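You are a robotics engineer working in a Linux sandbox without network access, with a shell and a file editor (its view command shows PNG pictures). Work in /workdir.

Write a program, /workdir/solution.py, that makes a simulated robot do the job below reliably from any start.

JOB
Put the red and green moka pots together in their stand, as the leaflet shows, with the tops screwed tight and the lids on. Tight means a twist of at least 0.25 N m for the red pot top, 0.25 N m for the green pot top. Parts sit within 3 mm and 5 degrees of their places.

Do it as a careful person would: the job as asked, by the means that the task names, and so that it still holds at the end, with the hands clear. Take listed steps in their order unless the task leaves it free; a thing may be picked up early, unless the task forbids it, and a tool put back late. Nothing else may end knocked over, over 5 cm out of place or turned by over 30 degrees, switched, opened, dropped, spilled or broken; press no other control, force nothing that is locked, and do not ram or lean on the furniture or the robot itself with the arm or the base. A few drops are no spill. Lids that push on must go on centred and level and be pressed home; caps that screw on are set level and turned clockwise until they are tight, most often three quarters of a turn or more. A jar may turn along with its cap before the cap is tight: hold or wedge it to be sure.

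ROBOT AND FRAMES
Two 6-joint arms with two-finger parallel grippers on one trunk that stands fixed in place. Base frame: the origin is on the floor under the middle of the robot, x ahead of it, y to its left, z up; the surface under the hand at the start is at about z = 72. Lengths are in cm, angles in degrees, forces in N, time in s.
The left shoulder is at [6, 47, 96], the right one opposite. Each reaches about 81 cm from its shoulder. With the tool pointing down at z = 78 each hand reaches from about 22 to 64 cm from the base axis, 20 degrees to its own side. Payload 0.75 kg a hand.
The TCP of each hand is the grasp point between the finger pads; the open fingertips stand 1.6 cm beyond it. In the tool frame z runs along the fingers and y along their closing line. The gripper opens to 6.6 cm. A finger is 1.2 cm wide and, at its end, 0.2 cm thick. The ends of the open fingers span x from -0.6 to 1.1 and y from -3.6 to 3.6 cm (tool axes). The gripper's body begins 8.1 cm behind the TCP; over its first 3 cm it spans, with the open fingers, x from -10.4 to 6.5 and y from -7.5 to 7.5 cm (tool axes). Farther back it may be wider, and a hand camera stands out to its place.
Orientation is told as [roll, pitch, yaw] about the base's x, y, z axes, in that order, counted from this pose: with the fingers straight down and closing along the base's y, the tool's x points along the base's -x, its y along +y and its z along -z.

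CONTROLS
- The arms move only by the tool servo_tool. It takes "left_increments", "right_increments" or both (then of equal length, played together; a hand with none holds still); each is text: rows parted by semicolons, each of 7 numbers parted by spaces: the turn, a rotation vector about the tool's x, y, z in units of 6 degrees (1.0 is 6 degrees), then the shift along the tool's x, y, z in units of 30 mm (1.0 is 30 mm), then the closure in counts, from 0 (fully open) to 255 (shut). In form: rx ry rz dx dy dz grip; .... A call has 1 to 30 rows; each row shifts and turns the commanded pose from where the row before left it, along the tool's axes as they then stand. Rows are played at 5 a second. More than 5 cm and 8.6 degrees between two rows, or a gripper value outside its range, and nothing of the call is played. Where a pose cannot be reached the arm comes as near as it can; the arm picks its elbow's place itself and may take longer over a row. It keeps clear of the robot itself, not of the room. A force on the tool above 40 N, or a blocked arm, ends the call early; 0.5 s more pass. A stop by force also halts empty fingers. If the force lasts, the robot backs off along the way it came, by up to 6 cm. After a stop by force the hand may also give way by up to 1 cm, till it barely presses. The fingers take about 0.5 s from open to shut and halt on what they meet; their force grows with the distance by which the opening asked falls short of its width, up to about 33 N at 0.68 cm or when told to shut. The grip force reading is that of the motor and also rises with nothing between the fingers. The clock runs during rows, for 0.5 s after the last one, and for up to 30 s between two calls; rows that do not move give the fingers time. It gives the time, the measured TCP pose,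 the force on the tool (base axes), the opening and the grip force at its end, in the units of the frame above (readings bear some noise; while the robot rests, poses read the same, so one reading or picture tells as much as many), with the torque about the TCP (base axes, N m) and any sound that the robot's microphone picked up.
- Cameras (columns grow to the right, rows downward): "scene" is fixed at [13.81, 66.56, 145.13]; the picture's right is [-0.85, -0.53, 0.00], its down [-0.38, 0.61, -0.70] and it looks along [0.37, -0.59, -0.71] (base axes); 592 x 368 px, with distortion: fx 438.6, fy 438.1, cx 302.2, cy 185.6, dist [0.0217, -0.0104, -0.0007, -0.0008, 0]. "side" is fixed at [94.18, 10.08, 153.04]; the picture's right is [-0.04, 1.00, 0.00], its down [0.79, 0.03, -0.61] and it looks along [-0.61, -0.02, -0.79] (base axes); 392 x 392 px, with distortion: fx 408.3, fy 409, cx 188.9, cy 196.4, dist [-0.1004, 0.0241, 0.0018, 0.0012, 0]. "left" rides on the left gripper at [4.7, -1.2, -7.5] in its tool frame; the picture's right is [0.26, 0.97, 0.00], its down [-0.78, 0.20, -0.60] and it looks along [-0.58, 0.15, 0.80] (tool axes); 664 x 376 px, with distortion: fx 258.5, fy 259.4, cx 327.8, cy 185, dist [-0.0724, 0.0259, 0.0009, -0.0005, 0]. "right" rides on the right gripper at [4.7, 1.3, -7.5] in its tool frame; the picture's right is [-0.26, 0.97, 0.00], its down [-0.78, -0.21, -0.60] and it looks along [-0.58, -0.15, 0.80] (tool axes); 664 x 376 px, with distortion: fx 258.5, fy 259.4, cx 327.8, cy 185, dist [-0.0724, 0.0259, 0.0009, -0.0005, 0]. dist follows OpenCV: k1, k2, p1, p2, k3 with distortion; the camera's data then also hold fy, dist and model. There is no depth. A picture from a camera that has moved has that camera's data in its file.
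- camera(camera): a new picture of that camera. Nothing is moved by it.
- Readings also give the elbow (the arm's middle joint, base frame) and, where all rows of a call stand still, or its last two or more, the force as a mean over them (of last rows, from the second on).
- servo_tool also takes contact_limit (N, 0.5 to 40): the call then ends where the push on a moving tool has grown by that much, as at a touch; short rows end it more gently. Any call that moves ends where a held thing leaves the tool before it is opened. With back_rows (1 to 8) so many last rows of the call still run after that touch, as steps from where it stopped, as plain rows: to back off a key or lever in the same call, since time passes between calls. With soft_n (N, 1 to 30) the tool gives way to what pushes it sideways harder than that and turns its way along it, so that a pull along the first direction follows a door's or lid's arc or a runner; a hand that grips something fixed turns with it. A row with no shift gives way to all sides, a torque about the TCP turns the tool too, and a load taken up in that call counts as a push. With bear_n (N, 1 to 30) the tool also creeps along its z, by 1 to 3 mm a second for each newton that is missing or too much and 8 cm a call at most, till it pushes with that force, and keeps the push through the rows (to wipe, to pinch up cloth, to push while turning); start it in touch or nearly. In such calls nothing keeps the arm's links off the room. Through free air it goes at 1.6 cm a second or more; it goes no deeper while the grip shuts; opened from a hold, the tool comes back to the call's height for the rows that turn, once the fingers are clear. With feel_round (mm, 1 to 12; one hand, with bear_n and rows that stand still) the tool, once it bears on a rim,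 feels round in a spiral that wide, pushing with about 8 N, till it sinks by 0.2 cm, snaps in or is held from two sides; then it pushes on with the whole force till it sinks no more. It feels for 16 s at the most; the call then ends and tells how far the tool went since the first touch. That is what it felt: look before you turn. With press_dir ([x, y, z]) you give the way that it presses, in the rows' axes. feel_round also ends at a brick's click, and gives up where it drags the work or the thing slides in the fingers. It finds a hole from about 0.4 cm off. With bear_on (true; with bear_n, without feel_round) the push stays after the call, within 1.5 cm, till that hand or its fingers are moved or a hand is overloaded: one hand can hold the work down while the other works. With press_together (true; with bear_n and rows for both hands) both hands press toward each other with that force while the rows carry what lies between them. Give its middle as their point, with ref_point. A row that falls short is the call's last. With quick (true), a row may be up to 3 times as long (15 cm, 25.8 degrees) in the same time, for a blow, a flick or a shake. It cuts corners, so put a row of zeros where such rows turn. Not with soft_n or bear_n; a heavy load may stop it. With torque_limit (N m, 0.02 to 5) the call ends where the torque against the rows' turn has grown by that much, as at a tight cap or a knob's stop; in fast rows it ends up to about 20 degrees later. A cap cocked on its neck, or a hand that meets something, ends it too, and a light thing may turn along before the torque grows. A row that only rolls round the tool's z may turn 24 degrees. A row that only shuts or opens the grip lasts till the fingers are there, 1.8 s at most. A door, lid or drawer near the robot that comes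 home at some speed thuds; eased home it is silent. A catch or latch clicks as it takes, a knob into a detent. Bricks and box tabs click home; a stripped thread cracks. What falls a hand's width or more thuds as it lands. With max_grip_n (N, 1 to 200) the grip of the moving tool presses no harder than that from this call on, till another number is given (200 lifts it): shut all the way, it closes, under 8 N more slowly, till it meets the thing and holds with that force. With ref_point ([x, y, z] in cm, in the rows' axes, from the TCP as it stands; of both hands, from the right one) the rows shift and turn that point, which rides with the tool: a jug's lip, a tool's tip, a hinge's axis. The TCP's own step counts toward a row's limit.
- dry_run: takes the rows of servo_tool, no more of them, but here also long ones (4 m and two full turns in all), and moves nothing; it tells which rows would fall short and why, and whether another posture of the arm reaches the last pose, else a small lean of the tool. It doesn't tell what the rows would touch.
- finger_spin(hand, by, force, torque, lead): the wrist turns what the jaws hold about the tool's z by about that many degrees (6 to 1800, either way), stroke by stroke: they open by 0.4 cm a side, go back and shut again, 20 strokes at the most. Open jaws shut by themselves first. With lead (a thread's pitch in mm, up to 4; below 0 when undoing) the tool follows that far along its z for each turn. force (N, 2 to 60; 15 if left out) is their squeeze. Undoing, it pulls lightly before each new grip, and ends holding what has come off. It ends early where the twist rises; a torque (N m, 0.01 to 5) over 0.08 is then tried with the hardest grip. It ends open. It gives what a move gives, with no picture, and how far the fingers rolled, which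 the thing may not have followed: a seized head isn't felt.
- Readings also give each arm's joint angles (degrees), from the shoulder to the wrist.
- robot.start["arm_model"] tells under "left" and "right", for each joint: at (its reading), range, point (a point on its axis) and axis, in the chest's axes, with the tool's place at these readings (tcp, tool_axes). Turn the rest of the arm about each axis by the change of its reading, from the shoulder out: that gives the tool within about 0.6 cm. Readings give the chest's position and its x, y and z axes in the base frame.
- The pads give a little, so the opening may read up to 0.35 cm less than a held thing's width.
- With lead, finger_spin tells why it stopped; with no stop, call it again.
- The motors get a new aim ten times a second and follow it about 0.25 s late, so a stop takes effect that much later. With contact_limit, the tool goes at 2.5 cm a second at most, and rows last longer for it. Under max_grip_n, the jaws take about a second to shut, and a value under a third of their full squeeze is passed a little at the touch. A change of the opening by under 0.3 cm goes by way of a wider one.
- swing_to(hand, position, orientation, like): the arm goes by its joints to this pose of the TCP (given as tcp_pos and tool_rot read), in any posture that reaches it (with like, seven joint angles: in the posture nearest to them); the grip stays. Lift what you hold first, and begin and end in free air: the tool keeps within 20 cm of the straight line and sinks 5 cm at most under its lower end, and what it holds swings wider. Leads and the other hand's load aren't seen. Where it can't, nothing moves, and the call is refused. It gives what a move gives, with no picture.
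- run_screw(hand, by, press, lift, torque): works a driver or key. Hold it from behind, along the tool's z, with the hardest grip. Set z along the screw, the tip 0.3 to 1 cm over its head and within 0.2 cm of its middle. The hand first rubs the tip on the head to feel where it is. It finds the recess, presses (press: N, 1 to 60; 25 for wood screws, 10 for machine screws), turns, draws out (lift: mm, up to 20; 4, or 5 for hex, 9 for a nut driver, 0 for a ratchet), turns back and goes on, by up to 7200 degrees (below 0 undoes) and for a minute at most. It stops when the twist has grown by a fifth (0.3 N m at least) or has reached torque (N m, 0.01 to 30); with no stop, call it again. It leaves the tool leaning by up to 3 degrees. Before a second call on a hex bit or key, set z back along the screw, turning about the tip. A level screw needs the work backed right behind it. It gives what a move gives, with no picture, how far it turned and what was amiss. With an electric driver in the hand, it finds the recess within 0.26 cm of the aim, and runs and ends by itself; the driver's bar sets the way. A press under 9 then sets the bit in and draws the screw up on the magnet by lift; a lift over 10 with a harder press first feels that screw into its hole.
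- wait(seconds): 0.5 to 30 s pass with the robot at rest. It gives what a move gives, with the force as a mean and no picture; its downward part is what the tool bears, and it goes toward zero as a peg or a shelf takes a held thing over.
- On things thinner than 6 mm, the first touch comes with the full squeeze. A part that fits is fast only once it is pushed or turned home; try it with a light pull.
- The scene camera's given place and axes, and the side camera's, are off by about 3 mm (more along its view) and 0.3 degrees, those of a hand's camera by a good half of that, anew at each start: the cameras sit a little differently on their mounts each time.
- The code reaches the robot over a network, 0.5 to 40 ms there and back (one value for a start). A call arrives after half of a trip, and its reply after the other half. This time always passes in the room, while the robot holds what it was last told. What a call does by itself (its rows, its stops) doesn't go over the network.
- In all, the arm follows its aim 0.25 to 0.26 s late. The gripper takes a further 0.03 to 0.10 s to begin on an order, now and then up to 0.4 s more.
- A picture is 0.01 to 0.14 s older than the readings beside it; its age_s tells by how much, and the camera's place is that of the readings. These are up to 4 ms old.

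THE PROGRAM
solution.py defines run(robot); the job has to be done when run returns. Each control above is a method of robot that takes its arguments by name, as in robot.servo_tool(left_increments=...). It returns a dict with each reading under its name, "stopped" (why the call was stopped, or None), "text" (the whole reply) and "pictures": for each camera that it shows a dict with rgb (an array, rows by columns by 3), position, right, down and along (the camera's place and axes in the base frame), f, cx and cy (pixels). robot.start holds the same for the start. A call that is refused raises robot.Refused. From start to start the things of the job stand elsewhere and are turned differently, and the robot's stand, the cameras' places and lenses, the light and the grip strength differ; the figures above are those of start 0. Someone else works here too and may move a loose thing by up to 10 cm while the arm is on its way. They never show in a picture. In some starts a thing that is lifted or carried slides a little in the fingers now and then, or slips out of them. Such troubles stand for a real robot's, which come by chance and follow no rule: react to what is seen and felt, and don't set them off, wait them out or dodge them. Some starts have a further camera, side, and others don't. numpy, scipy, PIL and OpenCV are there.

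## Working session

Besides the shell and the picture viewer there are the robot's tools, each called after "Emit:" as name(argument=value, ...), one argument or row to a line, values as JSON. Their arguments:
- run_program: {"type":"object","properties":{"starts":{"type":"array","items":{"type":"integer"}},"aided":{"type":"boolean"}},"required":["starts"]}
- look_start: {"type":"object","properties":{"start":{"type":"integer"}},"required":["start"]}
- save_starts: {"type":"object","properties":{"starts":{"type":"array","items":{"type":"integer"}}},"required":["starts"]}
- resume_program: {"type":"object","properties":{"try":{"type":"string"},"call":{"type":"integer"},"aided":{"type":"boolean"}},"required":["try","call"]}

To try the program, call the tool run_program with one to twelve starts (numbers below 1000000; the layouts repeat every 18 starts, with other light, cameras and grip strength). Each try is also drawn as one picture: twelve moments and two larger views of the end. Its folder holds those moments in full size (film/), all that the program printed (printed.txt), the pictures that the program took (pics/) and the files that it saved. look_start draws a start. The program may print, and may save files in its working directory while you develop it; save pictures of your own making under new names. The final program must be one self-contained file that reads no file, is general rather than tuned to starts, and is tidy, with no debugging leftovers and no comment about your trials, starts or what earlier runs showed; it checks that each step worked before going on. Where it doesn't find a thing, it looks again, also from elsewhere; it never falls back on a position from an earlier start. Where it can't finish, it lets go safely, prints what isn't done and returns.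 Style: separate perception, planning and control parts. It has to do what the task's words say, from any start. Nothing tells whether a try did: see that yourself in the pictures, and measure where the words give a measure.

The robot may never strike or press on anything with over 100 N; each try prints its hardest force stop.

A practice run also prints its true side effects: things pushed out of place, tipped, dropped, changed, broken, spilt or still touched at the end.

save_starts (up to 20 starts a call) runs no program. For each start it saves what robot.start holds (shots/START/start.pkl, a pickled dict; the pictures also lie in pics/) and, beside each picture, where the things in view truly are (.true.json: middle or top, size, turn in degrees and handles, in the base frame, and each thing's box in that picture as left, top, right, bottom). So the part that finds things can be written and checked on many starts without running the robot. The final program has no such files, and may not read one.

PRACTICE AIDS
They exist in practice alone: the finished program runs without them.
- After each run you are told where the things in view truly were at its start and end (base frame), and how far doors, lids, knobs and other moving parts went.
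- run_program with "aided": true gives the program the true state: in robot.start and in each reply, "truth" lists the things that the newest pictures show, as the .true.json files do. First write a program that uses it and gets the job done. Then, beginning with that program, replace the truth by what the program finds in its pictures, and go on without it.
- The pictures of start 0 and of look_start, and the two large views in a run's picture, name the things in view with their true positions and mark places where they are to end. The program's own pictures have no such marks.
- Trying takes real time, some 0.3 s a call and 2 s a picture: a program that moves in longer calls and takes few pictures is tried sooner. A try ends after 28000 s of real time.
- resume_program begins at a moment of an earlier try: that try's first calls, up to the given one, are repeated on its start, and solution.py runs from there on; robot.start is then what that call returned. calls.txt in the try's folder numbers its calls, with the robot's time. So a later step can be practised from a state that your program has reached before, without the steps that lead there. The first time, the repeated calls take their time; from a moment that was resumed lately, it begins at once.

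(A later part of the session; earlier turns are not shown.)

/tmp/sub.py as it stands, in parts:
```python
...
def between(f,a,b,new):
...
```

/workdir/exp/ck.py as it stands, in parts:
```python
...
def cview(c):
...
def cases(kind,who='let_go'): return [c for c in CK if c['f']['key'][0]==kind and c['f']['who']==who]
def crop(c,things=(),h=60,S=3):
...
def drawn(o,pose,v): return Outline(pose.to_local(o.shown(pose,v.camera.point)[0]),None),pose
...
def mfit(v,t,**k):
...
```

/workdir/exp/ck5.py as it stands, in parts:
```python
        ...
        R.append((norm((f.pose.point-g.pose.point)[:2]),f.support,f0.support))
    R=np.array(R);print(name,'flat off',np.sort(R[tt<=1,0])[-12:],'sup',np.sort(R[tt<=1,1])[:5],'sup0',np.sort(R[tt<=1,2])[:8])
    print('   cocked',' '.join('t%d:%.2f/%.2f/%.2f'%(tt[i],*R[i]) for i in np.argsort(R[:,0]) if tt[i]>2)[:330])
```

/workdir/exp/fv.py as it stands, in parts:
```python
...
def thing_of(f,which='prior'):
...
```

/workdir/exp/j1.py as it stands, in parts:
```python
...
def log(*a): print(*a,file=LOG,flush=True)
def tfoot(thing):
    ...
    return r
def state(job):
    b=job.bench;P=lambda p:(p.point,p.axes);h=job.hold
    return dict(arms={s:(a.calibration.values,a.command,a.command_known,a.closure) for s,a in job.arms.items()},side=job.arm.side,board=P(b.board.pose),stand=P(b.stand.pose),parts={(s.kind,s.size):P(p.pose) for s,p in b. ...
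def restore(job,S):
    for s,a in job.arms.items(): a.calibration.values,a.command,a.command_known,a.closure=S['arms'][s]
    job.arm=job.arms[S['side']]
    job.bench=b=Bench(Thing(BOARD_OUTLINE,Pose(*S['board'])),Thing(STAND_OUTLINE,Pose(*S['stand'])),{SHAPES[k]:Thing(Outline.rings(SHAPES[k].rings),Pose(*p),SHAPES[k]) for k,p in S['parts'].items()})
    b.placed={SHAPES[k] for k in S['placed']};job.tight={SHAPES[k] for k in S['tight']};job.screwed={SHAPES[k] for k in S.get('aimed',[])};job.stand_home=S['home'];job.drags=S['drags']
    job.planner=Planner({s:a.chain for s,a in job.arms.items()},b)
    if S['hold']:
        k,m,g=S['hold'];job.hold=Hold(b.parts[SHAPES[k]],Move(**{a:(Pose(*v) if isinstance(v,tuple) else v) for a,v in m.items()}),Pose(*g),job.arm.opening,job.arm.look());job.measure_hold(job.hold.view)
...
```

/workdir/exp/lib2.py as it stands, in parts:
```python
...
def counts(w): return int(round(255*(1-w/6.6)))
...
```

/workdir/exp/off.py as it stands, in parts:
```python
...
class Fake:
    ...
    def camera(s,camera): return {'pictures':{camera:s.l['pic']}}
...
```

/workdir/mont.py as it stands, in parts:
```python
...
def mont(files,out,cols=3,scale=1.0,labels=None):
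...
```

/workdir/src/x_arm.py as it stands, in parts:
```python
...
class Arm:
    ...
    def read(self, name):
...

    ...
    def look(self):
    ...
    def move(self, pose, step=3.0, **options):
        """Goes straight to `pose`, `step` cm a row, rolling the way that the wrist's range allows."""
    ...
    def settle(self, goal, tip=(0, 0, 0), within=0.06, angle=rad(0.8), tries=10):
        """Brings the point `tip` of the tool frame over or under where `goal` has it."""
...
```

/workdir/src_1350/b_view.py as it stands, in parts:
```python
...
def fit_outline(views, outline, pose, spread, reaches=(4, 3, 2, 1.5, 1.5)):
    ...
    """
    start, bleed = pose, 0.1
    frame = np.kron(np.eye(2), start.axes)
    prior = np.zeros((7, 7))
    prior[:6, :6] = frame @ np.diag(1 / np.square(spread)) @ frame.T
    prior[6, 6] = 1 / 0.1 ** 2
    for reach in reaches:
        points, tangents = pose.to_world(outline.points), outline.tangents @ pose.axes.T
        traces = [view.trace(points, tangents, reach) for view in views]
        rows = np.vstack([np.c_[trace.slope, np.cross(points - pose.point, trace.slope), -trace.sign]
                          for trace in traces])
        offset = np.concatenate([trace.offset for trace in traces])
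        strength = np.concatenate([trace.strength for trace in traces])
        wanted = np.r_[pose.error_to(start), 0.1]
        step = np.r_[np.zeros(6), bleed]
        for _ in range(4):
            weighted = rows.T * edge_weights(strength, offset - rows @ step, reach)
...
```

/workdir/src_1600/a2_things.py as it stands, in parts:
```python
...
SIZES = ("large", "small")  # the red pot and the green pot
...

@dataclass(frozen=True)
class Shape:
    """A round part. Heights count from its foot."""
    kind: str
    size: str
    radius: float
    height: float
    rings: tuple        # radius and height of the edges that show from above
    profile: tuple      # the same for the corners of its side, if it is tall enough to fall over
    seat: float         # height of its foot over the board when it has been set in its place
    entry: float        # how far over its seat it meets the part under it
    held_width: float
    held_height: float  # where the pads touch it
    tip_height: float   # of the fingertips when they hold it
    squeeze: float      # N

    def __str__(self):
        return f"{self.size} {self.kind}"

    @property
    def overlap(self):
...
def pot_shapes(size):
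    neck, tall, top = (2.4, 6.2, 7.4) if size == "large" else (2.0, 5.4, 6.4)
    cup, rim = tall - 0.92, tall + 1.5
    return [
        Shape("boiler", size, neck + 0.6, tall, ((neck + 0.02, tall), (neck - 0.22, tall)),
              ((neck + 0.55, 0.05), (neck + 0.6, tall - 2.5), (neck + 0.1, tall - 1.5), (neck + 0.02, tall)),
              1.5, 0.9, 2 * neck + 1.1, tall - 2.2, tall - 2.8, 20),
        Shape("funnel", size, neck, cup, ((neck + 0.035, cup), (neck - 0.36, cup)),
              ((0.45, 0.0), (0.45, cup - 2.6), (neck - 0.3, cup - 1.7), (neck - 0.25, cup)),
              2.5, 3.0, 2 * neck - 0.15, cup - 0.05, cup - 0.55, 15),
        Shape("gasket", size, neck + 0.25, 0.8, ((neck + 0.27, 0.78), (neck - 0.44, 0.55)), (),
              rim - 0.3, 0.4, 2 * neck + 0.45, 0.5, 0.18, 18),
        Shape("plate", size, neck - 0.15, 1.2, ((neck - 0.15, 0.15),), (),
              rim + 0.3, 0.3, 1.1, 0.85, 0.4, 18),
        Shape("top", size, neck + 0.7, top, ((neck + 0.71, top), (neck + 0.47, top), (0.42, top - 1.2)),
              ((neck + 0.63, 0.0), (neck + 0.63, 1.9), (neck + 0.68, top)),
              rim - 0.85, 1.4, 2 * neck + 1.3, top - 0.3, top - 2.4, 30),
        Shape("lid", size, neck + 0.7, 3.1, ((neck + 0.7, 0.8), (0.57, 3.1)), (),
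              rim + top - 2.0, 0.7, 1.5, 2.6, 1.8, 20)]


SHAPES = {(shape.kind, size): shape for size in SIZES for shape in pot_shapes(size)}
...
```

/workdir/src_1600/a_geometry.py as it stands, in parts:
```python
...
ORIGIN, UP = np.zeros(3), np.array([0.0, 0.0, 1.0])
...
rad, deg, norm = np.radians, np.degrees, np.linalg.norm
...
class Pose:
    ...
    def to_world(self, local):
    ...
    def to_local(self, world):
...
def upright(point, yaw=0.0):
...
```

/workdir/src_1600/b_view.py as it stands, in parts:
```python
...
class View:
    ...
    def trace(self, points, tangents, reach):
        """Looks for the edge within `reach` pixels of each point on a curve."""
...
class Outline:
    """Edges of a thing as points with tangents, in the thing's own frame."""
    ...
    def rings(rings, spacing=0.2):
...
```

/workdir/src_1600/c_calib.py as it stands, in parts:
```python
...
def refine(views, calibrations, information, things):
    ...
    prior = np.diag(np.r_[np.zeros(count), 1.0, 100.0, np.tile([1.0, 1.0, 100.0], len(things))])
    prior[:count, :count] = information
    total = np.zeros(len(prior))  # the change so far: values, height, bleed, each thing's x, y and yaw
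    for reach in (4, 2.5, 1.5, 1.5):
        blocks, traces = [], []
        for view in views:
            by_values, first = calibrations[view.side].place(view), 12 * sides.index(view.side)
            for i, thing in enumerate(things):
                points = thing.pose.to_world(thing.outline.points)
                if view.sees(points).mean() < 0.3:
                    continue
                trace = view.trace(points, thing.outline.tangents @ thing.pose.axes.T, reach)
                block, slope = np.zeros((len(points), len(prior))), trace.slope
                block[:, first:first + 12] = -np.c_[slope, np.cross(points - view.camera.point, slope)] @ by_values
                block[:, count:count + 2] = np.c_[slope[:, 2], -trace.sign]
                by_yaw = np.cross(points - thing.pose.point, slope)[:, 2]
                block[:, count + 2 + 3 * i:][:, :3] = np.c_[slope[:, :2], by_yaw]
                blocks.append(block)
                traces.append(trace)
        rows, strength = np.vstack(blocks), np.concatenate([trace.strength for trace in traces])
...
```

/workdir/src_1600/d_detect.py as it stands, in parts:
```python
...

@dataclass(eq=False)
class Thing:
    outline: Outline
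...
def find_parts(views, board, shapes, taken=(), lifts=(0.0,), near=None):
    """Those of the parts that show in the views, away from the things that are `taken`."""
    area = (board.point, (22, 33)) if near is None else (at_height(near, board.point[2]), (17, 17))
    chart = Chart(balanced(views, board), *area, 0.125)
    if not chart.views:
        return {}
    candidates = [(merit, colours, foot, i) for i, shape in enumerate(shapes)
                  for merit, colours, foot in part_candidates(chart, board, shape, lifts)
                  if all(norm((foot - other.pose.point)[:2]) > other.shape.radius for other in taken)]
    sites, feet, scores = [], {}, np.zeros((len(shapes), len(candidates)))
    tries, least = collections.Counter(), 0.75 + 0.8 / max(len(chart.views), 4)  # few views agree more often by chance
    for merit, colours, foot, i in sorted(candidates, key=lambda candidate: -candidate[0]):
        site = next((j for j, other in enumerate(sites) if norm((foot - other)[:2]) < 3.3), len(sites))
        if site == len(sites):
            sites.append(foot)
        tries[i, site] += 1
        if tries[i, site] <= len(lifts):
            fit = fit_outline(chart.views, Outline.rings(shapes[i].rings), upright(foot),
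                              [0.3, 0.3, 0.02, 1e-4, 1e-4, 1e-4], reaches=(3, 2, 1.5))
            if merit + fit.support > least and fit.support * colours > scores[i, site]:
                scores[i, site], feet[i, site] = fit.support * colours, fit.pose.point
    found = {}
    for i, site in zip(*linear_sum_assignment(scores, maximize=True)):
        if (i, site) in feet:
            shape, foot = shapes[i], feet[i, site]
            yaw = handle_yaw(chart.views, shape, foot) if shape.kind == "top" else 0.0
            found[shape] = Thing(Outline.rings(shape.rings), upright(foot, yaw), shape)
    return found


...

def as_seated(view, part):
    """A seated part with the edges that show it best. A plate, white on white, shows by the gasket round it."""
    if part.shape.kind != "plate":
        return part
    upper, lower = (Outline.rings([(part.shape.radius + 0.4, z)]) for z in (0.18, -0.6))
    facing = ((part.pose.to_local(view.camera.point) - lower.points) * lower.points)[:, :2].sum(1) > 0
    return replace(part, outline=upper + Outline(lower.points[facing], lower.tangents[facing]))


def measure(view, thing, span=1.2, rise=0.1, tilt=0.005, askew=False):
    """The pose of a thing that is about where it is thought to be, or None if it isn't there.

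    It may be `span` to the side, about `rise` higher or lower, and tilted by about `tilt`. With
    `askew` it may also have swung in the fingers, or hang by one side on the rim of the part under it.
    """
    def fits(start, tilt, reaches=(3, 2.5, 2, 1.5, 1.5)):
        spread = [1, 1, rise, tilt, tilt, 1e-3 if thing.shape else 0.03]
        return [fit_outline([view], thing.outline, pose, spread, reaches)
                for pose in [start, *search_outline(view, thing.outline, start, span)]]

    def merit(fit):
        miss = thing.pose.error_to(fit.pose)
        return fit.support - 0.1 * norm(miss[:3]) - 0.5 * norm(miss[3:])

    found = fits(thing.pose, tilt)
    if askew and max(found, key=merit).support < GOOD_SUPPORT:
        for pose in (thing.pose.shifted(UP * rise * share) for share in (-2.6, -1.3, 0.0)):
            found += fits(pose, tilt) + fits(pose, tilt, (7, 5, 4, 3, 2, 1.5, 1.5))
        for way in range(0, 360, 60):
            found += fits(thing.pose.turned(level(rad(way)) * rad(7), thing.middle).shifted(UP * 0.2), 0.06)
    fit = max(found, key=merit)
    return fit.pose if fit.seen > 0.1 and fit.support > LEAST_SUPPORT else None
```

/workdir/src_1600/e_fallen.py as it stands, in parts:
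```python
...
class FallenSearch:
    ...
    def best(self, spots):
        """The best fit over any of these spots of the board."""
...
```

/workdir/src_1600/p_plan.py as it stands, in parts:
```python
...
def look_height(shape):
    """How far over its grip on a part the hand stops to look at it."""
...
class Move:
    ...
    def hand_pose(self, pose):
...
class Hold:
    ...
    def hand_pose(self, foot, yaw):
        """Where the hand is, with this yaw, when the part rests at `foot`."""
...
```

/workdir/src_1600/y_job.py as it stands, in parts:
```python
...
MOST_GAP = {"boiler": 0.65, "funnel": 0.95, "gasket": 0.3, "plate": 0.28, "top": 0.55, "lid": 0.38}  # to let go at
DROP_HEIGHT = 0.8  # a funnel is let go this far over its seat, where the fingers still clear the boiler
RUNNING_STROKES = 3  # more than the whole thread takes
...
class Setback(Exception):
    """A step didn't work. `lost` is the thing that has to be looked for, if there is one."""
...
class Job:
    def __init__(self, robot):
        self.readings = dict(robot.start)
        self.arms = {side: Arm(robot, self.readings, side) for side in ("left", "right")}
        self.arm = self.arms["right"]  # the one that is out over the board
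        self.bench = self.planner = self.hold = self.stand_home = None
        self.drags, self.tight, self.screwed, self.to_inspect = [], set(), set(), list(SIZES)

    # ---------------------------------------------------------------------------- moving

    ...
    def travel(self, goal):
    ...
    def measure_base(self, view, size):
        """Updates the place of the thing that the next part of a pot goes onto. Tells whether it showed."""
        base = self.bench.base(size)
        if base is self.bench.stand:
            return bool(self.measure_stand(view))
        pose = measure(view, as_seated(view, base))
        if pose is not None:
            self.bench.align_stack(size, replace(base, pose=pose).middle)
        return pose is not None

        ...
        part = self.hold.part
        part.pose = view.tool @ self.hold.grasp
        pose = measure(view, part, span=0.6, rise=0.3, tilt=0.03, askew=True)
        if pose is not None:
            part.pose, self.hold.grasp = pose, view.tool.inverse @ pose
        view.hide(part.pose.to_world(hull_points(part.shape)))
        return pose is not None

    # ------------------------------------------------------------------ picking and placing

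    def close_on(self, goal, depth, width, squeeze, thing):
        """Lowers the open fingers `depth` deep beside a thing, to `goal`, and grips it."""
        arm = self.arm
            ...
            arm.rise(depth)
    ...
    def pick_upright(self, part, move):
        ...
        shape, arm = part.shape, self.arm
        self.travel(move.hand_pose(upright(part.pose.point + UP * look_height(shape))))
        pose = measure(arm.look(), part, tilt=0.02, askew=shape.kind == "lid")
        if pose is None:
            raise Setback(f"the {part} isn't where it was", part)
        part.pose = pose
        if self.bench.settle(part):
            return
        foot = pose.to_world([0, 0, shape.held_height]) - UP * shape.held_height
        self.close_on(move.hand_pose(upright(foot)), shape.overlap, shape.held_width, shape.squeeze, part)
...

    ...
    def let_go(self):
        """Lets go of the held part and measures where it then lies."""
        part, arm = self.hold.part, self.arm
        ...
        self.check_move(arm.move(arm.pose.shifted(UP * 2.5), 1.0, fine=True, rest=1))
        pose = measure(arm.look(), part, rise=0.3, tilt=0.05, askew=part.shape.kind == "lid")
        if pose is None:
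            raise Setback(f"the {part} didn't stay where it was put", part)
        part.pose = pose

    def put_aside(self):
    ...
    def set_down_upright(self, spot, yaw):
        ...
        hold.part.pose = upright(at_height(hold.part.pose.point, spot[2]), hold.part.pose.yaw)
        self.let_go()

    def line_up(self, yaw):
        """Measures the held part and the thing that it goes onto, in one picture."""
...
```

```bash
cd /workdir && python3 - <<'EOF'
import sys;sys.path.insert(0,'exp');from sub import *
sub('src/a2_things.py','((neck - 0.15, 0.15),), (),','((neck - 0.17, 0.15),), (),')
sub('src/b_view.py','''@dataclass
class Fit:''','''@dataclass
class Silhouette(Outline):
    """Edges of a round thing whose top and side look alike. Where the side faces the eye, its foot is the edge."""
    depths: np.ndarray  # of the side under each point

    @staticmethod
    def walls(walls):
        """From the radius and the heights of foot and top of each wall."""
        rims = [Outline.rings([(radius, top)]) for radius, _, top in walls]
        depths = np.repeat([top - foot for _, foot, top in walls], [len(rim.points) for rim in rims])
        whole = sum(rims[1:], rims[0])
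        return Silhouette(whole.points, whole.tangents, depths)

    def shown(self, pose, eye):
        facing = ((pose.to_local(eye) - self.points) * self.points)[:, :2].sum(1) > 0
        return pose.to_world(self.points - np.outer(facing * self.depths, UP)), self.tangents @ pose.axes.T


@dataclass
class Fit:''')
sub('src/c_calib.py','''                points = thing.pose.to_world(thing.outline.points)
''','''                points, tangents = thing.outline.shown(thing.pose, view.camera.point)
''')
sub('src/c_calib.py','view.trace(points, thing.outline.tangents @ thing.pose.axes.T, reach)','view.trace(points, tangents, reach)')
sub('src/d_detect.py','''@dataclass(eq=False)
class Thing:''','''def outline_of(shape):
    if shape.kind == "gasket":
        return Silhouette.walls([(shape.radius, 0.03, shape.height), (shape.radius - 0.68, 0.6, 0.6)])
    return Outline.rings(shape.rings)


@dataclass(eq=False)
class Thing:''')
sub('src/d_detect.py','found[shape] = Thing(Outline.rings(shape.rings), upright(foot, yaw), shape)','found[shape] = Thing(outline_of(shape), upright(foot, yaw), shape)')
between('src/d_detect.py','def as_seated(view, part):','def measure(view','''def as_seated(part):
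    """A seated part with the edges that show it best. A plate, white on white, shows by the gasket round it."""
    if part.shape.kind != "plate":
        return part
    return replace(part, outline=Silhouette.walls([(part.shape.radius + 0.4, -0.57, 0.2)]))


''')
s=open('src/d_detect.py').read()
s=s.rstrip('\n')+'''


def cocking(view, part):
    """A number that is over 1 if a gasket or a plate lies with one side on the rim of the part under it."""
    if part.shape.kind == "gasket":
        return part.pose.tilt / rad(2.2)
    if part.shape.kind != "plate":
        return 0.0
    centred = measure(view, replace(as_seated(part), pose=upright(part.pose.point)), rise=0.2)
    with_knob = part.outline + Outline.rings([(part.shape.held_width / 2, 1.1)])
    pose = centred and measure(view, Thing(with_knob, centred, part.shape), span=0.8, rise=0.02)
    return norm((pose.point - centred.point)[:2]) / 0.17 if pose else 0.0


'''
open('src/d_detect.py','w').write(s)
f='src/y_job.py'
sub(f,'as_seated(view, base)','as_seated(base)')
sub(f,'''        self.drags, self.tight, self.screwed, self.to_inspect = [], set(), set(), list(SIZES)
''','''        self.drags, self.tight, self.screwed, self.to_inspect = [], set(), set(), list(SIZES)
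        self.seatings = collections.Counter()
''')
sub(f,'''    # ------------------------------------------------------------------ picking and placing
''','''    def accept_seated(self, view, part):
        """Counts a part as placed if it sits right. The oftener it has been set there, the less a slight doubt counts."""
        tries = self.seatings[part.shape]
        return (not tries or cocking(view, part) < 0.8 + 0.2 * tries) and self.bench.settle(part)

    # ------------------------------------------------------------------ picking and placing
''')
sub(f,'''        self.travel(move.hand_pose(upright(part.pose.point + UP * look_height(shape))))
        pose = measure(arm.look(), part, tilt=0.02, askew=shape.kind == "lid")
''','''        self.travel(move.hand_pose(upright(part.pose.point + UP * look_height(shape))))
        view = arm.look()
        pose = measure_set_down(view, part) if self.seatings[shape] else measure(view, part, tilt=0.02)
''')
sub(f,'''        if self.bench.settle(part):
            return
        foot''','''        if self.accept_seated(view, part):
            return
        foot''')
sub(f,'''"""Lets go of the held part and measures where it then lies."""''','''"""Lets go of the held part and measures where it then lies. Returns the view of it."""''')
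sub(f,'''        pose = measure(arm.look(), part, rise=0.3, tilt=0.05, askew=part.shape.kind == "lid")
        if pose is None:
            raise Setback(f"the {part} didn't stay where it was put", part)
        part.pose = pose
''','''        view = arm.look()
        pose = measure_set_down(view, part)
        if pose is None:
            raise Setback(f"the {part} didn't stay where it was put", part)
        part.pose = pose
        return view
''')
sub(f,'''        self.let_go()
        if not bench.settle(part):
''','''        self.seatings[shape] += 1
        if not self.accept_seated(self.let_go(), part):
''')
EOF
cat exp/ck4.py | head -30; grep -n "Outline.rings(shape" src/*.py; grep -n "\.outline" src/*.py
```

```text
from ck import *
C=cases('plate');rows=[]
for c in C:
    v=cview(c);t=thing_of(c['f']);n=t.shape.radius+.15
    g=replace(t,outline=Walls.of([(n+.25,-.57,.2)]),pose=upright(t.pose.point));fg=mfit(v,g,rise=.2)
    p=replace(t,outline=Walls.of([(n-.15,.15,.15),(.55,1.2,1.2)]),pose=fg.pose)
    fits=[fit_outline([v],p.outline,fg.pose,[.1,.1,.02,.005,.005,1e-3],(2,1.5,1.5))]
    for tl in(4,8):
      for a in range(0,360,45):
        u=level(rad(a));P=Pose(fg.pose.point+u*(.06+.04*tl)+UP*n*rad(tl),turn(np.cross(u,UP)*rad(tl)))
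        fits.append(fit_outline([v],p.outline,P,[.15,.15,.05,.03,.03,1e-3],(3,2,1.5,1.5)))
    b=max(fits[1:],key=lambda f:f.support)
    rows.append((c['t']['tilt'],c['g']['tilt'],fg.support,fits[0].support,norm((fits[0].pose.point-fg.pose.point)[:2]),b.support,deg(b.pose.tilt),norm((b.pose.point-fg.pose.point)[:2]),c,[drawn(g.outline,fg.pose,v),drawn(p.outline,b.pose,v)]))
rows.sort(key=lambda r:-r[0])
for r in rows:
    if r[0]>1: print(r[8]['run'][-3:],'t%d g%d gsup %.2f flat %.2f off %.2f | best %.2f tilt %.1f off %.2f'%r[:8])
F=np.array([r[2:8] for r in rows if r[0]<=1]);print(len(F));print(np.percentile(F,[0,2,10,50,90,98,100],axis=0));print(np.sort(F[:,3]-F[:,1])[-15:])
sel=[r for r in rows if 2<r[0]<6][:8]+sorted([r for r in rows if r[0]<=1],key=lambda r:r[3])[:8]
mont([crop(r[8],r[9]) for r in sel],'/workdir/v/m.png',4,1,['%s t%d f%.2f b%.2f m%.1f'%(r[8]['run'][-3:],r[0],r[3],r[5],r[6]) for r in sel])
src/d_detect.py:32:    return Outline.rings(shape.rings)
src/d_detect.py:245:            fit = fit_outline(chart.views, Outline.rings(shapes[i].rings), upright(foot),
src/c_calib.py:147:                points, tangents = thing.outline.shown(thing.pose, view.camera.point)
src/d_detect.py:262:    fit = fit_outline(views, part.outline, part.pose, [0.2, 0.2, 0.1, 0.01, 0.01, 1e-3], (2, 1.5))
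src/d_detect.py:282:        return [fit_outline([view], thing.outline, pose, spread, reaches)
src/d_detect.py:283:                for pose in [start, *search_outline(view, thing.outline, start, span)]]
src/d_detect.py:306:    with_knob = part.outline + Outline.rings([(part.shape.held_width / 2, 1.1)])
src/e_fallen.py:32:        self.outline = sides[0] + sides[1]
src/e_fallen.py:33:        self.faces = np.tile([1.0, 0.0, -0.7], (2, len(self.outline.points), 1))  # on either side of each edge
src/e_fallen.py:38:            self.outline, self.faces = self.outline + outline, np.hstack([self.faces, faces])
src/e_fallen.py:39:        self.groups = np.eye(3)[np.minimum(np.arange(len(self.outline.points)) // len(sides[0].points), 2)]
src/e_fallen.py:46:        shown = np.any([eyes @ faces.T > (faces * self.outline.points).sum(1) for faces in self.faces], axis=0)
src/e_fallen.py:47:        return feet[:, None] + self.outline.points @ frames, self.outline.tangents @ frames, shown
src/p_plan.py:457:        chain, edges = self.chains[side], target.pose.to_world(target.outline.points)
src/y_job.py:175:        if view.sees(stand.pose.to_world(stand.outline.points)).mean() < 0.12:
```

```bash
cd /workdir && python3 - <<'EOF'
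import sys;sys.path.insert(0,'exp');from sub import *
f='src/y_job.py'
sub(f,'''        """Counts a part as placed if it sits right. The oftener it has been set there, the less a slight doubt counts."""
        tries = self.seatings[part.shape]
        return (not tries or cocking(view, part) < 0.8 + 0.2 * tries) and self.bench.settle(part)
''','''        """Counts a part as placed if it sits right. With each try at setting it, a slight doubt counts less."""
        return cocking(view, part) < 0.8 + 0.2 * self.seatings[part.shape] and self.bench.settle(part)
''')
sub(f,'pose = measure_set_down(view, part) if self.seatings[shape] else measure(view, part, tilt=0.02)','pose = measure(view, part, tilt=0.02, askew=shape.kind in MAY_HANG)')
sub(f,'pose = measure_set_down(view, part)','pose = measure(view, part, rise=0.3, tilt=0.05, askew=part.shape.kind in MAY_HANG)')
sub(f,'''DROP_HEIGHT = 0.8''','''MAY_HANG = ("gasket", "lid")  # by one side, on the rim of the part under them
DROP_HEIGHT = 0.8''')
sub('exp/j1.py','Thing(Outline.rings(SHAPES[k].rings)','Thing(outline_of(SHAPES[k])')
sub('exp/j1.py','def state(job):','''_cocking=cocking
def cocking(view,part):
    r=_cocking(view,part)
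    if r: log('  cocking %s %.2f true t%s'%(part,r,(tfoot(part)[1] or {}).get('tilt')))
    return r
def state(job):''')
EOF
grep -n "^class" src/*.py; awk 'length>120{print FILENAME": "FNR}' src/*.py; cat exp/off.py | head -30; cat exp/fv.py | head -30
cd exp && cat > ck6.py <<'EOF'
from ck import *
for tilt in (.05,.08):
    R=[]
    for c in cases('gasket'):
        v=cview(c);t=thing_of(c['f']);t.outline=outline_of(t.shape);f=mfit(v,t,rise=.3,tilt=tilt,askew=True)
        p2=measure(v,replace(t,pose=f.pose),tilt=.02,askew=True);p3=measure(v,replace(t,pose=upright(t.pose.point)),tilt=.02,askew=True)
        R.append((c['t']['tilt'],deg(f.pose.tilt),f.support,deg(p2.tilt) if p2 else 99,deg(p3.tilt) if p3 else 99))
    R=np.array(R);fl=R[:,0]<=1
    print(tilt,len(R),'flat',[np.sort(R[fl,k])[-5:] for k in (1,3,4)]);print('  cocked',' '.join('t%d:%.1f/%.2f/%.1f/%.1f'%tuple(r) for r in R[~fl][np.argsort(R[~fl,1])][:16]),flush=True)
R=[]
for c in cases('plate'):
    v=cview(c);t=thing_of(c['f']);t.outline=outline_of(t.shape);p=measure(v,t,rise=.3,tilt=.05)
    R.append((c['t']['tilt'],cocking(v,replace(t,pose=p)) if p else 9,deg(p.tilt) if p else 99))
R=np.array(R);fl=R[:,0]<=1
print('plate flat',np.sort(R[fl,1])[-12:],np.sort(R[fl,2])[-6:]);print('  cocked',' '.join('t%d:%.2f/%.1f'%tuple(r) for r in R[~fl][np.argsort(R[~fl,1])][:26]))
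EOF
time timeout 550 python3 ck6.py
```

```text
src/a2_things.py:10:class Shape:
src/a_geometry.py:72:class Pose:
src/a_geometry.py:112:class Chain:
src/b_view.py:22:class View:
src/b_view.py:91:class HandView(View):
src/b_view.py:103:class Trace:
src/b_view.py:117:class Outline:
src/b_view.py:159:class Silhouette(Outline):
src/b_view.py:177:class Fit:
src/c_calib.py:8:class Calibration:
src/d_detect.py:36:class Thing:
src/d_detect.py:83:class Chart:
src/e_fallen.py:26:class Contour:
src/e_fallen.py:55:class FallenSearch:
src/p_plan.py:94:class Obstacles:
src/p_plan.py:112:class Bench:
src/p_plan.py:212:class Move:
src/p_plan.py:230:class Hold:
src/p_plan.py:245:class Planner:
src/x_arm.py:14:class Arm:
src/y_job.py:18:class Setback(Exception):
src/y_job.py:26:class Impasse(Exception):
src/y_job.py:30:class Job:
"""offline: load the core + a log, rebuild views"""
import sys,pickle
sys.path.insert(0,'/workdir')
from mont import mont
exec(''.join(open('/workdir/'+f).read() for f in open('/workdir/src/ORDER').read().split()+['exp/dbg.py']))
class Fake:
    def __init__(s,l): s.l=l
    def camera(s,camera): return {'pictures':{camera:s.l['pic']}}
def view_of(l,model,cal=None):
    rd=dict(l['read']);rd['arm_model']=model
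    A=Arm(Fake(l),rd,l['cam']);x=CALX[l['cam']].copy();x[:6]=rad(x[:6]);x[9:]=rad(x[9:]);A.calibration.values=x if cal is None else cal
    return A.look()
def load(run):
    D=pickle.load(open(f'/workdir/runs/{run}/log.pkl','rb'));m=D['model'] or pickle.load(open('/workdir/shots/0/start.pkl','rb'))['arm_model']
    return D['log'],m
def draw(v,outl,pose,scale=3,crop=None,half=110):
    im=cv2.resize(v.rgb[:,:,::-1],None,fx=scale,fy=scale,interpolation=cv2.INTER_CUBIC)
    px=v.project(pose.to_world(outl.points))
    for p in px: cv2.circle(im,tuple(((p+.5)*scale-.5).round().astype(int)),1,(0,255,0),-1)
    c=(px.mean(0) if crop is None else np.array(crop))*scale
    im=cv2.copyMakeBorder(im,*[half*scale]*4,cv2.BORDER_CONSTANT);c=c.astype(int)
    return im[c[1]:c[1]+2*half*scale,c[0]:c[0]+2*half*scale]

NAMES={('boiler','large'):'large boiler',('boiler','small'):'small boiler',('funnel','large'):'large filled funnel',('funnel','small'):'small filled funnel',('gasket','large'):'large gasket',('gasket','small'):'small gasket',('plate','large'):'large filter plate',('plate','small'):'small filter plate',('top','large'):'red pot top',('top','small'):'green pot top',('lid','large'):'red pot lid',('lid','small'):'green pot lid'}
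def foot(T,key):
    t=T[NAMES[key]];c=at_height(t['centre'],t['foot_top_z'][0])
    return c+1.6*level(rad(t['yaw'])) if key[0]=='top' else c
"""show logged fits: fv.py RUN pic[:k] ..."""
from off import *
import glob
def loadfits(run):
    d=glob.glob(f'/workdir/runs/{run}*')[0];D=pickle.load(open(d+'/log.pkl','rb'));return D
def fview(D,f,mask=True):
    v=view_of(D['log'][f['pic']],D['model'],f['cal'])
    if mask: v.free=np.unpackbits(f['free'])[:v.free.size].reshape(v.free.shape).astype(np.float32)
    return v
def thing_of(f,which='prior'):
    sh=f['key'] and SHAPES[f['key']];return Thing(Outline.rings(sh.rings) if sh else STAND_OUTLINE,Pose(*f[which]),sh)
if __name__=='__main__':
    D=loadfits(sys.argv[1]);ims=[];lab=[]
    for a in sys.argv[2:]:
        p,k=(list(map(int,a.split(':')))+[0])[:2];f=[f for f in D['fits'] if f['pic']==p][k];v=fview(D,f);t=thing_of(f,'fit')
        o=Outline(t.outline.points[::2],t.outline.tangents[::2]);o=Outline(o.points[v.sees(t.pose.to_world(o.points))],None)
        ims.append(cv2.resize(draw(v,o,t.pose,3,half=85 if t.shape else 170),(510,510)));lab.append(f'{a} {t} {f["support"]:.2f}')
    mont(ims,'/workdir/v/m.png',min(3,len(ims)),1,lab)
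0.05 185 flat [array([1.19, 1.21, 1.24, 1.29, 1.33]), array([1.3 , 1.31, 1.38, 1.38, 1.42]), array([0.7 , 0.76, 0.79, 0.8 , 0.83])]
  cocked t26:0.6/0.49/0.8/0.1 t2:1.3/0.90/1.5/0.4 t90:2.2/0.61/2.2/3.7 t3:2.2/0.91/2.4/0.8 t3:2.3/0.90/2.6/0.8 t3:2.6/0.90/2.8/1.4 t6:2.8/0.71/4.8/5.3 t4:3.0/0.92/3.3/1.2 t4:3.0/0.87/3.3/1.0 t4:3.2/0.98/3.5/1.0 t7:3.2/0.78/3.4/5.1 t5:3.3/0.81/3.9/0.6 t6:3.4/0.87/3.9/0.5 t3:3.4/0.89/3.7/1.3 t4:3.5/0.88/3.8/3.2 t5:3.5/0.83/4.0/4.0
0.08 185 flat [array([1.33, 1.34, 1.37, 1.44, 1.55]), array([1.36, 1.41, 1.42, 1.46, 1.49]), array([0.7 , 0.76, 0.79, 0.8 , 0.83])]
  cocked t2:1.5/0.91/1.5/0.4 t26:1.6/0.50/1.6/0.1 t90:2.3/0.59/2.5/3.7 t3:2.7/0.90/2.8/0.8 t3:2.7/0.92/2.8/0.8 t3:2.7/0.92/2.9/1.4 t4:3.4/0.94/3.5/1.2 t4:3.4/0.87/3.6/1.0 t4:3.5/0.98/3.7/1.0 t4:3.8/0.90/3.9/3.2 t3:3.8/0.89/4.0/1.3 t7:3.9/0.80/3.9/5.1 t5:4.3/0.81/4.5/0.6 t5:4.4/0.88/4.7/4.0 t5:4.7/0.83/4.8/0.6 t5:4.7/0.90/4.8/5.6
plate flat [0.64 0.65 0.65 0.67 0.68 0.7  0.74 0.75 0.77 0.8  1.02 3.14] [2.33 2.42 2.42 2.48 2.7  3.09]
  cocked t10:0.00/0.1 t5:0.00/1.1 t8:0.00/2.9 t3:0.28/0.4 t4:0.33/4.0 t2:0.34/0.8 t6:0.41/1.4 t2:0.42/0.5 t4:0.45/2.0 t4:0.49/3.1 t8:0.50/0.9 t2:0.78/1.9 t4:0.81/1.2 t4:0.83/0.8 t3:0.97/1.8 t2:1.13/1.5 t3:1.19/1.6 t21:1.25/0.6 t3:1.26/2.5 t5:1.27/1.9 t10:1.28/1.9 t4:1.38/1.9 t5:1.45/2.9 t10:1.51/2.5 t7:1.51/1.1 t3:1.56/3.8
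real	1m33.519s
user	1m26.785s
sys	0m6.235s
```

```bash
cd /workdir && sed -i 's/pose = measure(view, part, rise=0.3, tilt=0.05, askew/pose = measure(view, part, rise=0.3, tilt=0.08, askew/' src/y_job.py && cd exp && cat > ck7.py <<'EOF'
from ck import *
R=[];C=cases('plate');X=[]
for c in C:
    v=cview(c);t=thing_of(c['f']);t.outline=outline_of(t.shape);p5=mfit(v,t,rise=.3,tilt=.05);p=mfit(v,t,rise=.3,tilt=.08)
    row=[c['t']['tilt'],c['g']['tilt'],deg(p5.pose.tilt),deg(p.pose.tilt),p.support]
    for start in (p.pose,t.pose):
        g=mfit(v,replace(as_seated(t),pose=upright(start.point)),rise=.2);o=t.outline+Outline.rings([(.55,1.1)])
        f=mfit(v,Thing(o,g.pose,t.shape),span=.8,rise=.02)
        row+=[g.support,f.support,norm((f.pose.point-g.pose.point)[:2])/.17]
        if start is p.pose: X.append([drawn(as_seated(t).outline,g.pose,v),drawn(o,f.pose,v)])
    R.append(row)
R=np.array(R);fl=R[:,0]<=1
print('flat pct\n',np.percentile(R[fl],[0,2,10,50,90,98,100],axis=0))
sel=[i for i in range(len(R)) if (fl[i] and max(R[i,7],R[i,10])>.9) or (R[i,0]>=4 and (min(R[i,7],R[i,10])<1 or min(R[i,5:7])<.42))]
for i in sel: print(C[i]['run'][-12:],R[i])
mont([crop(C[i],X[i]) for i in sel[:16]],'/workdir/v/m.png',4,1,['%s t%d g%d c%.2f'%(C[i]['run'][-3:],R[i,0],R[i,1],R[i,7]) for i in sel[:16]])
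EOF
time timeout 550 python3 ck7.py
```

```text
flat pct
 [[0.   0.   0.08 0.29 0.47 0.54 0.39 0.   0.58 0.39 0.  ]
 [0.   0.   0.36 0.49 0.52 0.63 0.44 0.06 0.61 0.44 0.03]
 [0.   0.   0.57 0.84 0.65 0.74 0.49 0.11 0.69 0.48 0.11]
 [0.   0.   1.15 1.66 0.82 0.87 0.61 0.32 0.87 0.61 0.35]
 [0.   0.   2.18 2.98 0.9  0.96 0.77 0.64 0.96 0.75 0.67]
 [0.   0.   2.45 3.74 0.96 1.   0.83 1.74 1.   0.84 0.96]
 [1.   0.   3.09 4.55 1.   1.   0.86 6.48 1.   0.88 6.5 ]]
037_start140 [0.   0.   3.09 3.49 0.79 0.95 0.69 0.98 1.   0.67 0.13]
037_start144 [0.   0.   0.62 2.15 0.57 0.68 0.47 3.14 0.72 0.44 3.15]
038_start152 [10.    0.    0.14  0.23  0.53  0.76  0.41  2.89  0.73  0.41  2.85]
038_start158 [0.   0.   1.63 1.91 0.89 1.   0.54 0.83 1.   0.51 0.96]
038_start161 [0.   0.   0.6  0.85 0.47 0.61 0.39 6.48 0.59 0.39 6.5 ]
039_start140 [1.   0.   1.19 2.65 0.64 0.93 0.44 0.41 0.93 0.47 0.97]
039_start153 [0.   0.   0.47 0.51 0.9  0.76 0.73 0.3  0.58 0.57 0.93]
039_start153 [10.    0.    2.89  3.6   0.58  0.71  0.38  1.33  0.73  0.44  0.14]
039_start153 [4.   0.   1.22 1.86 0.82 0.85 0.67 0.83 0.83 0.67 0.84]
039_start153 [4.   0.   0.81 1.52 0.67 0.84 0.58 0.83 0.85 0.6  0.84]
039_start155 [5.   0.   1.87 4.63 0.69 0.62 0.5  0.78 0.7  0.45 2.35]
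039_start155 [21.   11.    0.58  1.07  0.57  0.54  0.49  4.32  0.59  0.44  0.86]
039_start156 [4.   0.   3.1  4.43 0.81 0.85 0.55 0.48 0.87 0.49 0.54]
039_start156 [5.   5.   1.07 1.61 0.58 0.76 0.4  0.33 0.79 0.39 0.32]
039_start156 [0.   0.   2.21 3.1  0.82 0.85 0.44 2.44 0.87 0.46 0.48]
039_start156 [8.   0.   2.94 5.33 0.73 0.41 0.58 4.56 0.44 0.6  4.68]
039_start159 [4.   0.   3.98 5.59 0.76 0.72 0.6  0.32 0.79 0.53 0.17]
039_start159 [4.   0.   1.98 2.56 0.78 0.84 0.52 0.84 0.85 0.55 0.46]
039_start159 [6.   0.   1.45 2.91 0.6  0.85 0.52 0.4  0.85 0.52 0.41]
real	0m19.883s
user	0m18.938s
sys	0m1.085s
```

View /workdir/v/m.png

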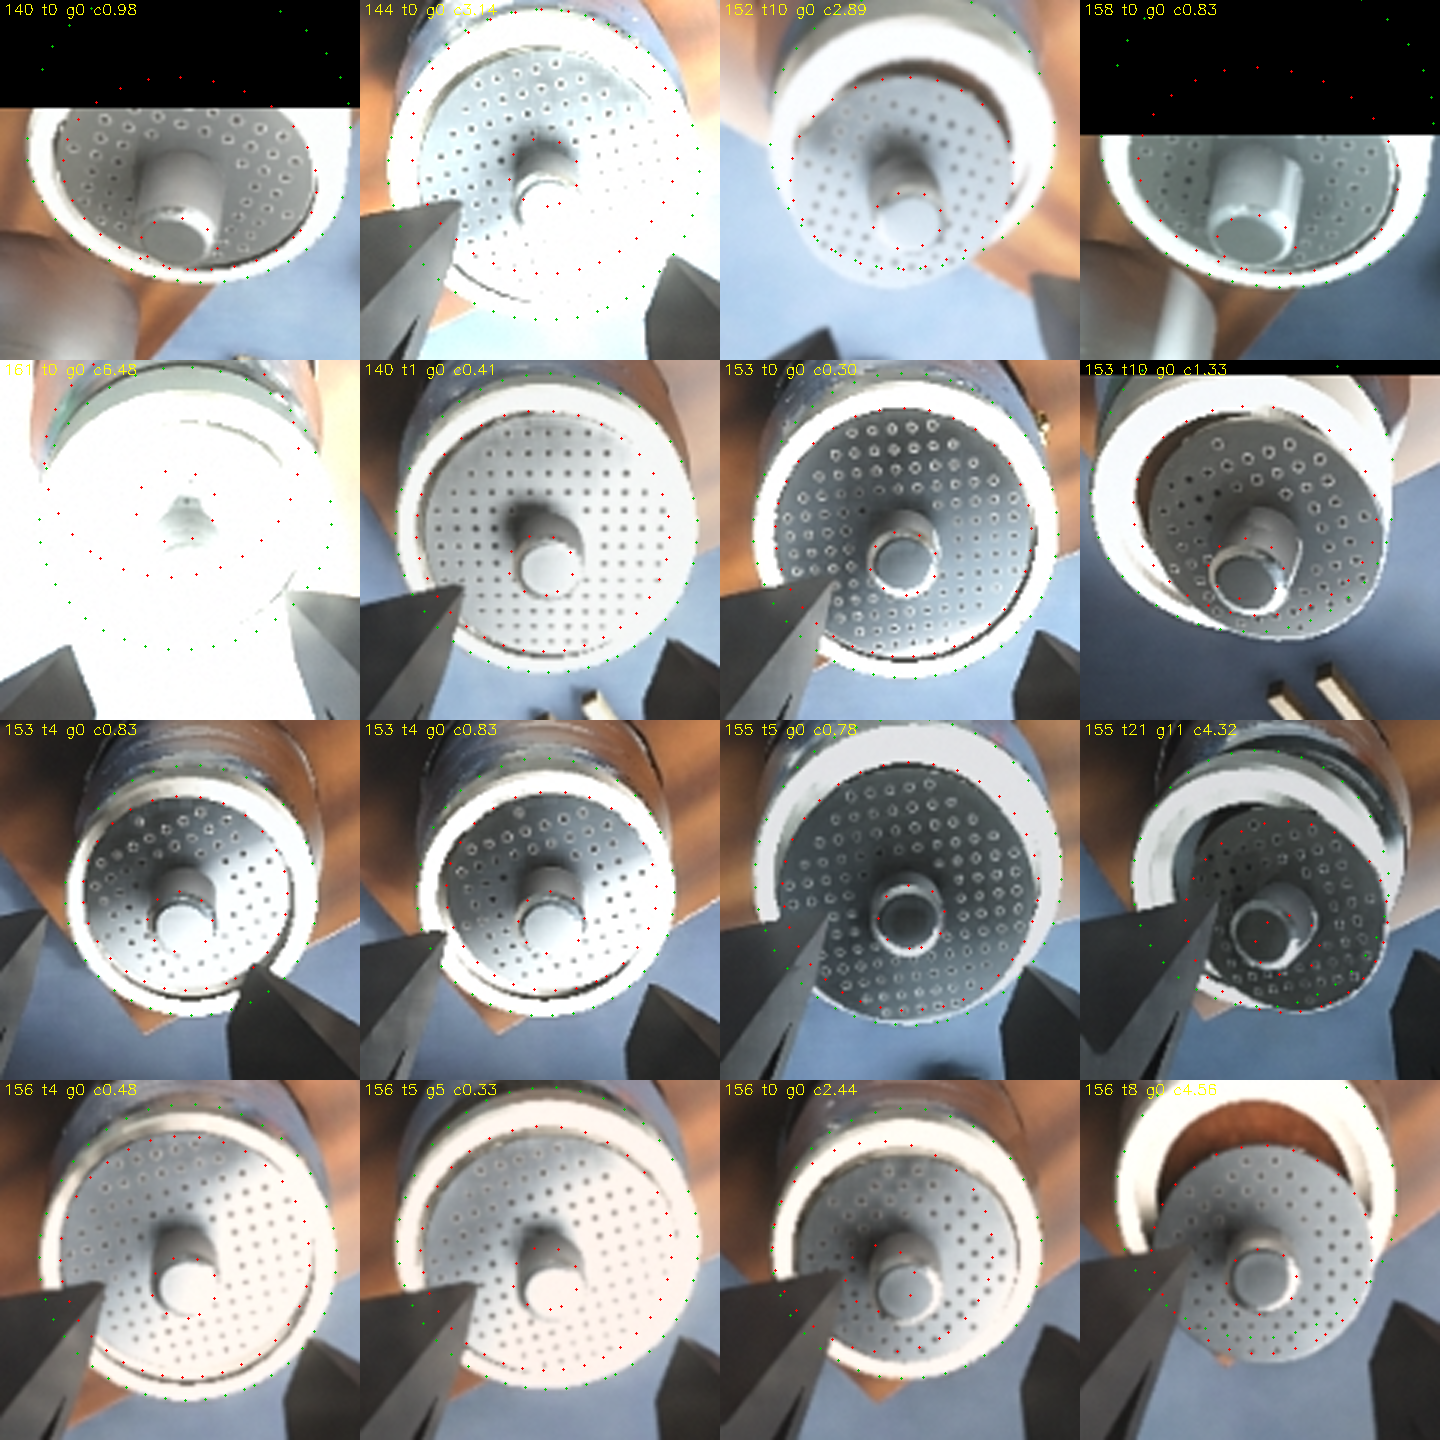

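```bash
cd /workdir/exp && cat > ck8.py <<'EOF'
from ck import *
C=cases('plate');V=[cview(c) for c in C];Gs=[];P=[]
for c,v in zip(C,V):
    t=thing_of(c['f']);p=mfit(v,t,rise=.3,tilt=.05);P.append((deg(p.pose.tilt),p.support))
    Gs.append(mfit(v,replace(as_seated(t),pose=upright(p.pose.point)),rise=.2))
tt=np.array([c['t']['tilt'] for c in C]);gs=np.array([g.support for g in Gs])
for r,z,span in ((.15,.15,.8),(.12,.15,.8),(.10,.15,.8),(.12,.2,.8),(.15,.22,.8),(.12,.2,.5)):
    R=[]
    for c,v,g in zip(C,V,Gs):
        t=thing_of(c['f']);n=t.shape.radius+.15;o=Outline.rings([(n-r,z),(.55,z+.95)])
        f=mfit(v,replace(t,outline=o,pose=g.pose),span=span,rise=.02)
        R.append((norm((f.pose.point-g.pose.point)[:2])/.17,f.support))
    R=np.array(R);fl=tt<=1;print(r,z,span,'flat off',np.sort(R[fl,0])[-7:],'sup',np.sort(R[fl,1])[:5],np.median(R[fl,1]).round(2))
    print('   cocked',' '.join('t%d:%.2f/%.2f'%(tt[i],*R[i]) for i in np.argsort(R[:,0]) if tt[i]>3 and (R[i,0]<1.1 or R[i,1]<.43 or gs[i]<.43)),'of',(tt>3).sum())
EOF
time timeout 550 python3 ck8.py
```

```text
0.15 0.15 0.8 flat off [0.64 0.65 0.67 0.75 0.86 0.87 0.91] sup [0.39 0.44 0.44 0.45 0.45] 0.67
   cocked t4:0.22/0.58 t6:0.33/0.57 t4:0.48/0.62 t4:0.55/0.60 t4:0.61/0.57 t4:0.72/0.73 t5:0.87/0.42 t10:1.10/0.41 t8:2.21/0.34 t10:3.03/0.40 t8:4.70/0.51 of 26
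0.12 0.15 0.8 flat off [0.86 0.89 0.94 0.97 0.98 1.03 1.05] sup [0.43 0.45 0.45 0.45 0.46] 0.63
   cocked t8:0.25/0.43 t6:0.37/0.57 t4:0.42/0.61 t4:0.48/0.70 t4:0.49/0.66 t4:0.68/0.56 t4:0.71/0.61 t5:0.74/0.47 t10:1.24/0.41 t7:2.14/0.40 t8:2.21/0.41 t10:3.01/0.42 t8:4.93/0.61 of 26
0.1 0.15 0.8 flat off [0.56 0.69 0.69 0.77 0.85 0.91 1.1 ] sup [0.4  0.45 0.45 0.46 0.46] 0.72
   cocked t6:0.09/0.42 t7:0.25/0.42 t4:0.29/0.58 t7:0.33/0.47 t4:0.38/0.63 t4:0.40/0.69 t4:0.58/0.64 t4:0.62/0.65 t6:0.67/0.48 t5:0.72/0.51 t8:1.64/0.35 t10:1.77/0.39 t11:3.08/0.38 t21:3.39/0.41 t8:5.02/0.64 of 26
0.12 0.2 0.8 flat off [0.63 0.65 0.67 0.68 0.71 0.83 0.87] sup [0.41 0.43 0.43 0.43 0.45] 0.64
   cocked t4:0.41/0.56 t4:0.51/0.59 t6:0.51/0.54 t4:0.51/0.70 t4:0.58/0.66 t5:0.63/0.47 t4:0.74/0.62 t8:2.10/0.37 t7:2.27/0.40 t10:2.86/0.37 t21:3.31/0.39 t8:4.85/0.59 of 26
0.15 0.22 0.8 flat off [0.65 0.68 0.69 0.7  0.75 0.76 6.84] sup [0.41 0.43 0.44 0.46 0.47] 0.64
   cocked t4:0.41/0.56 t4:0.45/0.66 t6:0.46/0.54 t5:0.70/0.45 t4:0.72/0.65 t4:0.77/0.53 t4:0.77/0.75 t10:0.87/0.46 t7:1.90/0.37 t8:1.97/0.38 t21:2.47/0.40 t10:2.84/0.39 t8:4.60/0.55 of 26
0.12 0.2 0.5 flat off [0.71 0.73 0.82 0.82 0.83 0.84 0.87] sup [0.43 0.43 0.44 0.45 0.46] 0.64
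   cocked t4:0.31/0.54 t6:0.51/0.51 t4:0.52/0.73 t4:0.54/0.58 t4:0.57/0.66 t5:0.63/0.47 t4:0.73/0.62 t8:1.43/0.33 t10:1.63/0.37 t8:2.22/0.39 t7:2.25/0.39 t21:2.85/0.39 of 26
real	0m25.914s
user	0m23.823s
sys	0m2.269s
```

```bash
cd /workdir && python3 - <<'EOF'
import sys;sys.path.insert(0,'exp');from sub import *
sub('src/y_job.py','rise=0.3, tilt=0.08, askew','rise=0.3, tilt=0.065, askew')
between('src/d_detect.py','    with_knob = ',None,'''    with_knob = Outline.rings([(part.shape.radius, 0.15), (part.shape.held_width / 2, 1.1)])
    pose = centred and measure(view, Thing(with_knob, centred, part.shape), span=0.8, rise=0.02)
    return norm((pose.point - centred.point)[:2]) / 0.17 if pose else 1.1


''')
EOF
tail -22 src/d_detect.py; head -3 src/e_fallen.py; ./build.sh core exp/j1.py exp/go.py; ls exp/*.py | tr '\n' ' '
```

```text
    found = fits(thing.pose, tilt)
    if askew and max(found, key=merit).support < GOOD_SUPPORT:
        for pose in (thing.pose.shifted(UP * rise * share) for share in (-2.6, -1.3, 0.0)):
            found += fits(pose, tilt) + fits(pose, tilt, (7, 5, 4, 3, 2, 1.5, 1.5))
        for way in range(0, 360, 60):
            found += fits(thing.pose.turned(level(rad(way)) * rad(7), thing.middle).shifted(UP * 0.2), 0.06)
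    fit = max(found, key=merit)
    return fit.pose if fit.seen > 0.1 and fit.support > LEAST_SUPPORT else None


def cocking(view, part):
    """A number that is over 1 if a gasket or a plate lies with one side on the rim of the part under it."""
    if part.shape.kind == "gasket":
        return part.pose.tilt / rad(2.2)
    if part.shape.kind != "plate":
        return 0.0
    centred = measure(view, replace(as_seated(part), pose=upright(part.pose.point)), rise=0.2)
    with_knob = Outline.rings([(part.shape.radius, 0.15), (part.shape.held_width / 2, 1.1)])
    pose = centred and measure(view, Thing(with_knob, centred, part.shape), span=0.8, rise=0.02)
    return norm((pose.point - centred.point)[:2]) / 0.17 if pose else 1.1



# ======================================================================================
# Perception: parts that have fallen over
exp/a2.py exp/a3.py exp/a4.py exp/ba.py exp/bend.py exp/bias.py exp/cal.py exp/ck.py exp/ck1.py exp/ck2.py exp/ck3.py exp/ck4.py exp/ck5.py exp/ck6.py exp/ck7.py exp/ck8.py exp/cock.py exp/d2.py exp/d3.py exp/dbg.py exp/det.py exp/det2.py exp/det3.py exp/dims.py exp/dist.py exp/dr.py exp/dr2.py exp/dr3.py exp/dr4.py exp/dr5.py exp/drop1.py exp/drop2.py exp/drop3.py exp/e1.py exp/e10.py exp/e11.py exp/e12.py exp/e13.py exp/e2.py exp/e3.py exp/e4.py exp/e5.py exp/e6.py exp/e7.py exp/e8.py exp/e9.py exp/ev.py exp/fin.py exp/fing.py exp/fit.py exp/fv.py exp/gaps.py exp/geo.py exp/go.py exp/h5.py exp/hf.py exp/hf2.py exp/hf3.py exp/hf4.py exp/hf5.py exp/hf6.py exp/hf7.py exp/j1.py exp/k1.py exp/k2.py exp/k3.py exp/l1.py exp/lg.py exp/lib0.py exp/lib1.py exp/lib2.py exp/logm.py exp/ls1.py exp/lu1.py exp/lu2.py exp/mem.py exp/mg.py exp/mkck.py exp/mklu.py exp/off.py exp/pba.py exp/pl2.py exp/pl3.py exp/pl4.py exp/pl5.py exp/plan.py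 exp/prof.py exp/pv.py exp/q1.py exp/q2.py exp/q3.py exp/q4.py exp/refit.py exp/rel.py exp/rub1.py exp/rubst.py exp/s1.py exp/s2.py exp/side.py exp/side2.py exp/sinktr.py exp/slip.py exp/st1.py exp/stk.py exp/sub.py exp/sup.py exp/sup2.py exp/sv.py exp/sv2.py exp/sv3.py exp/tf.py exp/tf2.py exp/tilt1.py exp/tilt2.py exp/tq.py exp/tq2.py exp/tw.py exp/vis.py 
```

```bash
cd /workdir && python3 - <<'EOF'
s=open('src/d_detect.py').read().rstrip('\n')+'\n\n';open('src/d_detect.py','w').write(s)
EOF
./build.sh final && grep -n -B4 "Perception: parts that have fallen over" solution.py | cat -A | cut -c1-60; ./build.sh core exp/j1.py exp/go.py; cp -r src src_1655
```

```text
984-    return norm((pose.point - centred.point)[:2]) / 0.17
985-$
986-$
987-# ======================================================
988:# Perception: parts that have fallen over$
```

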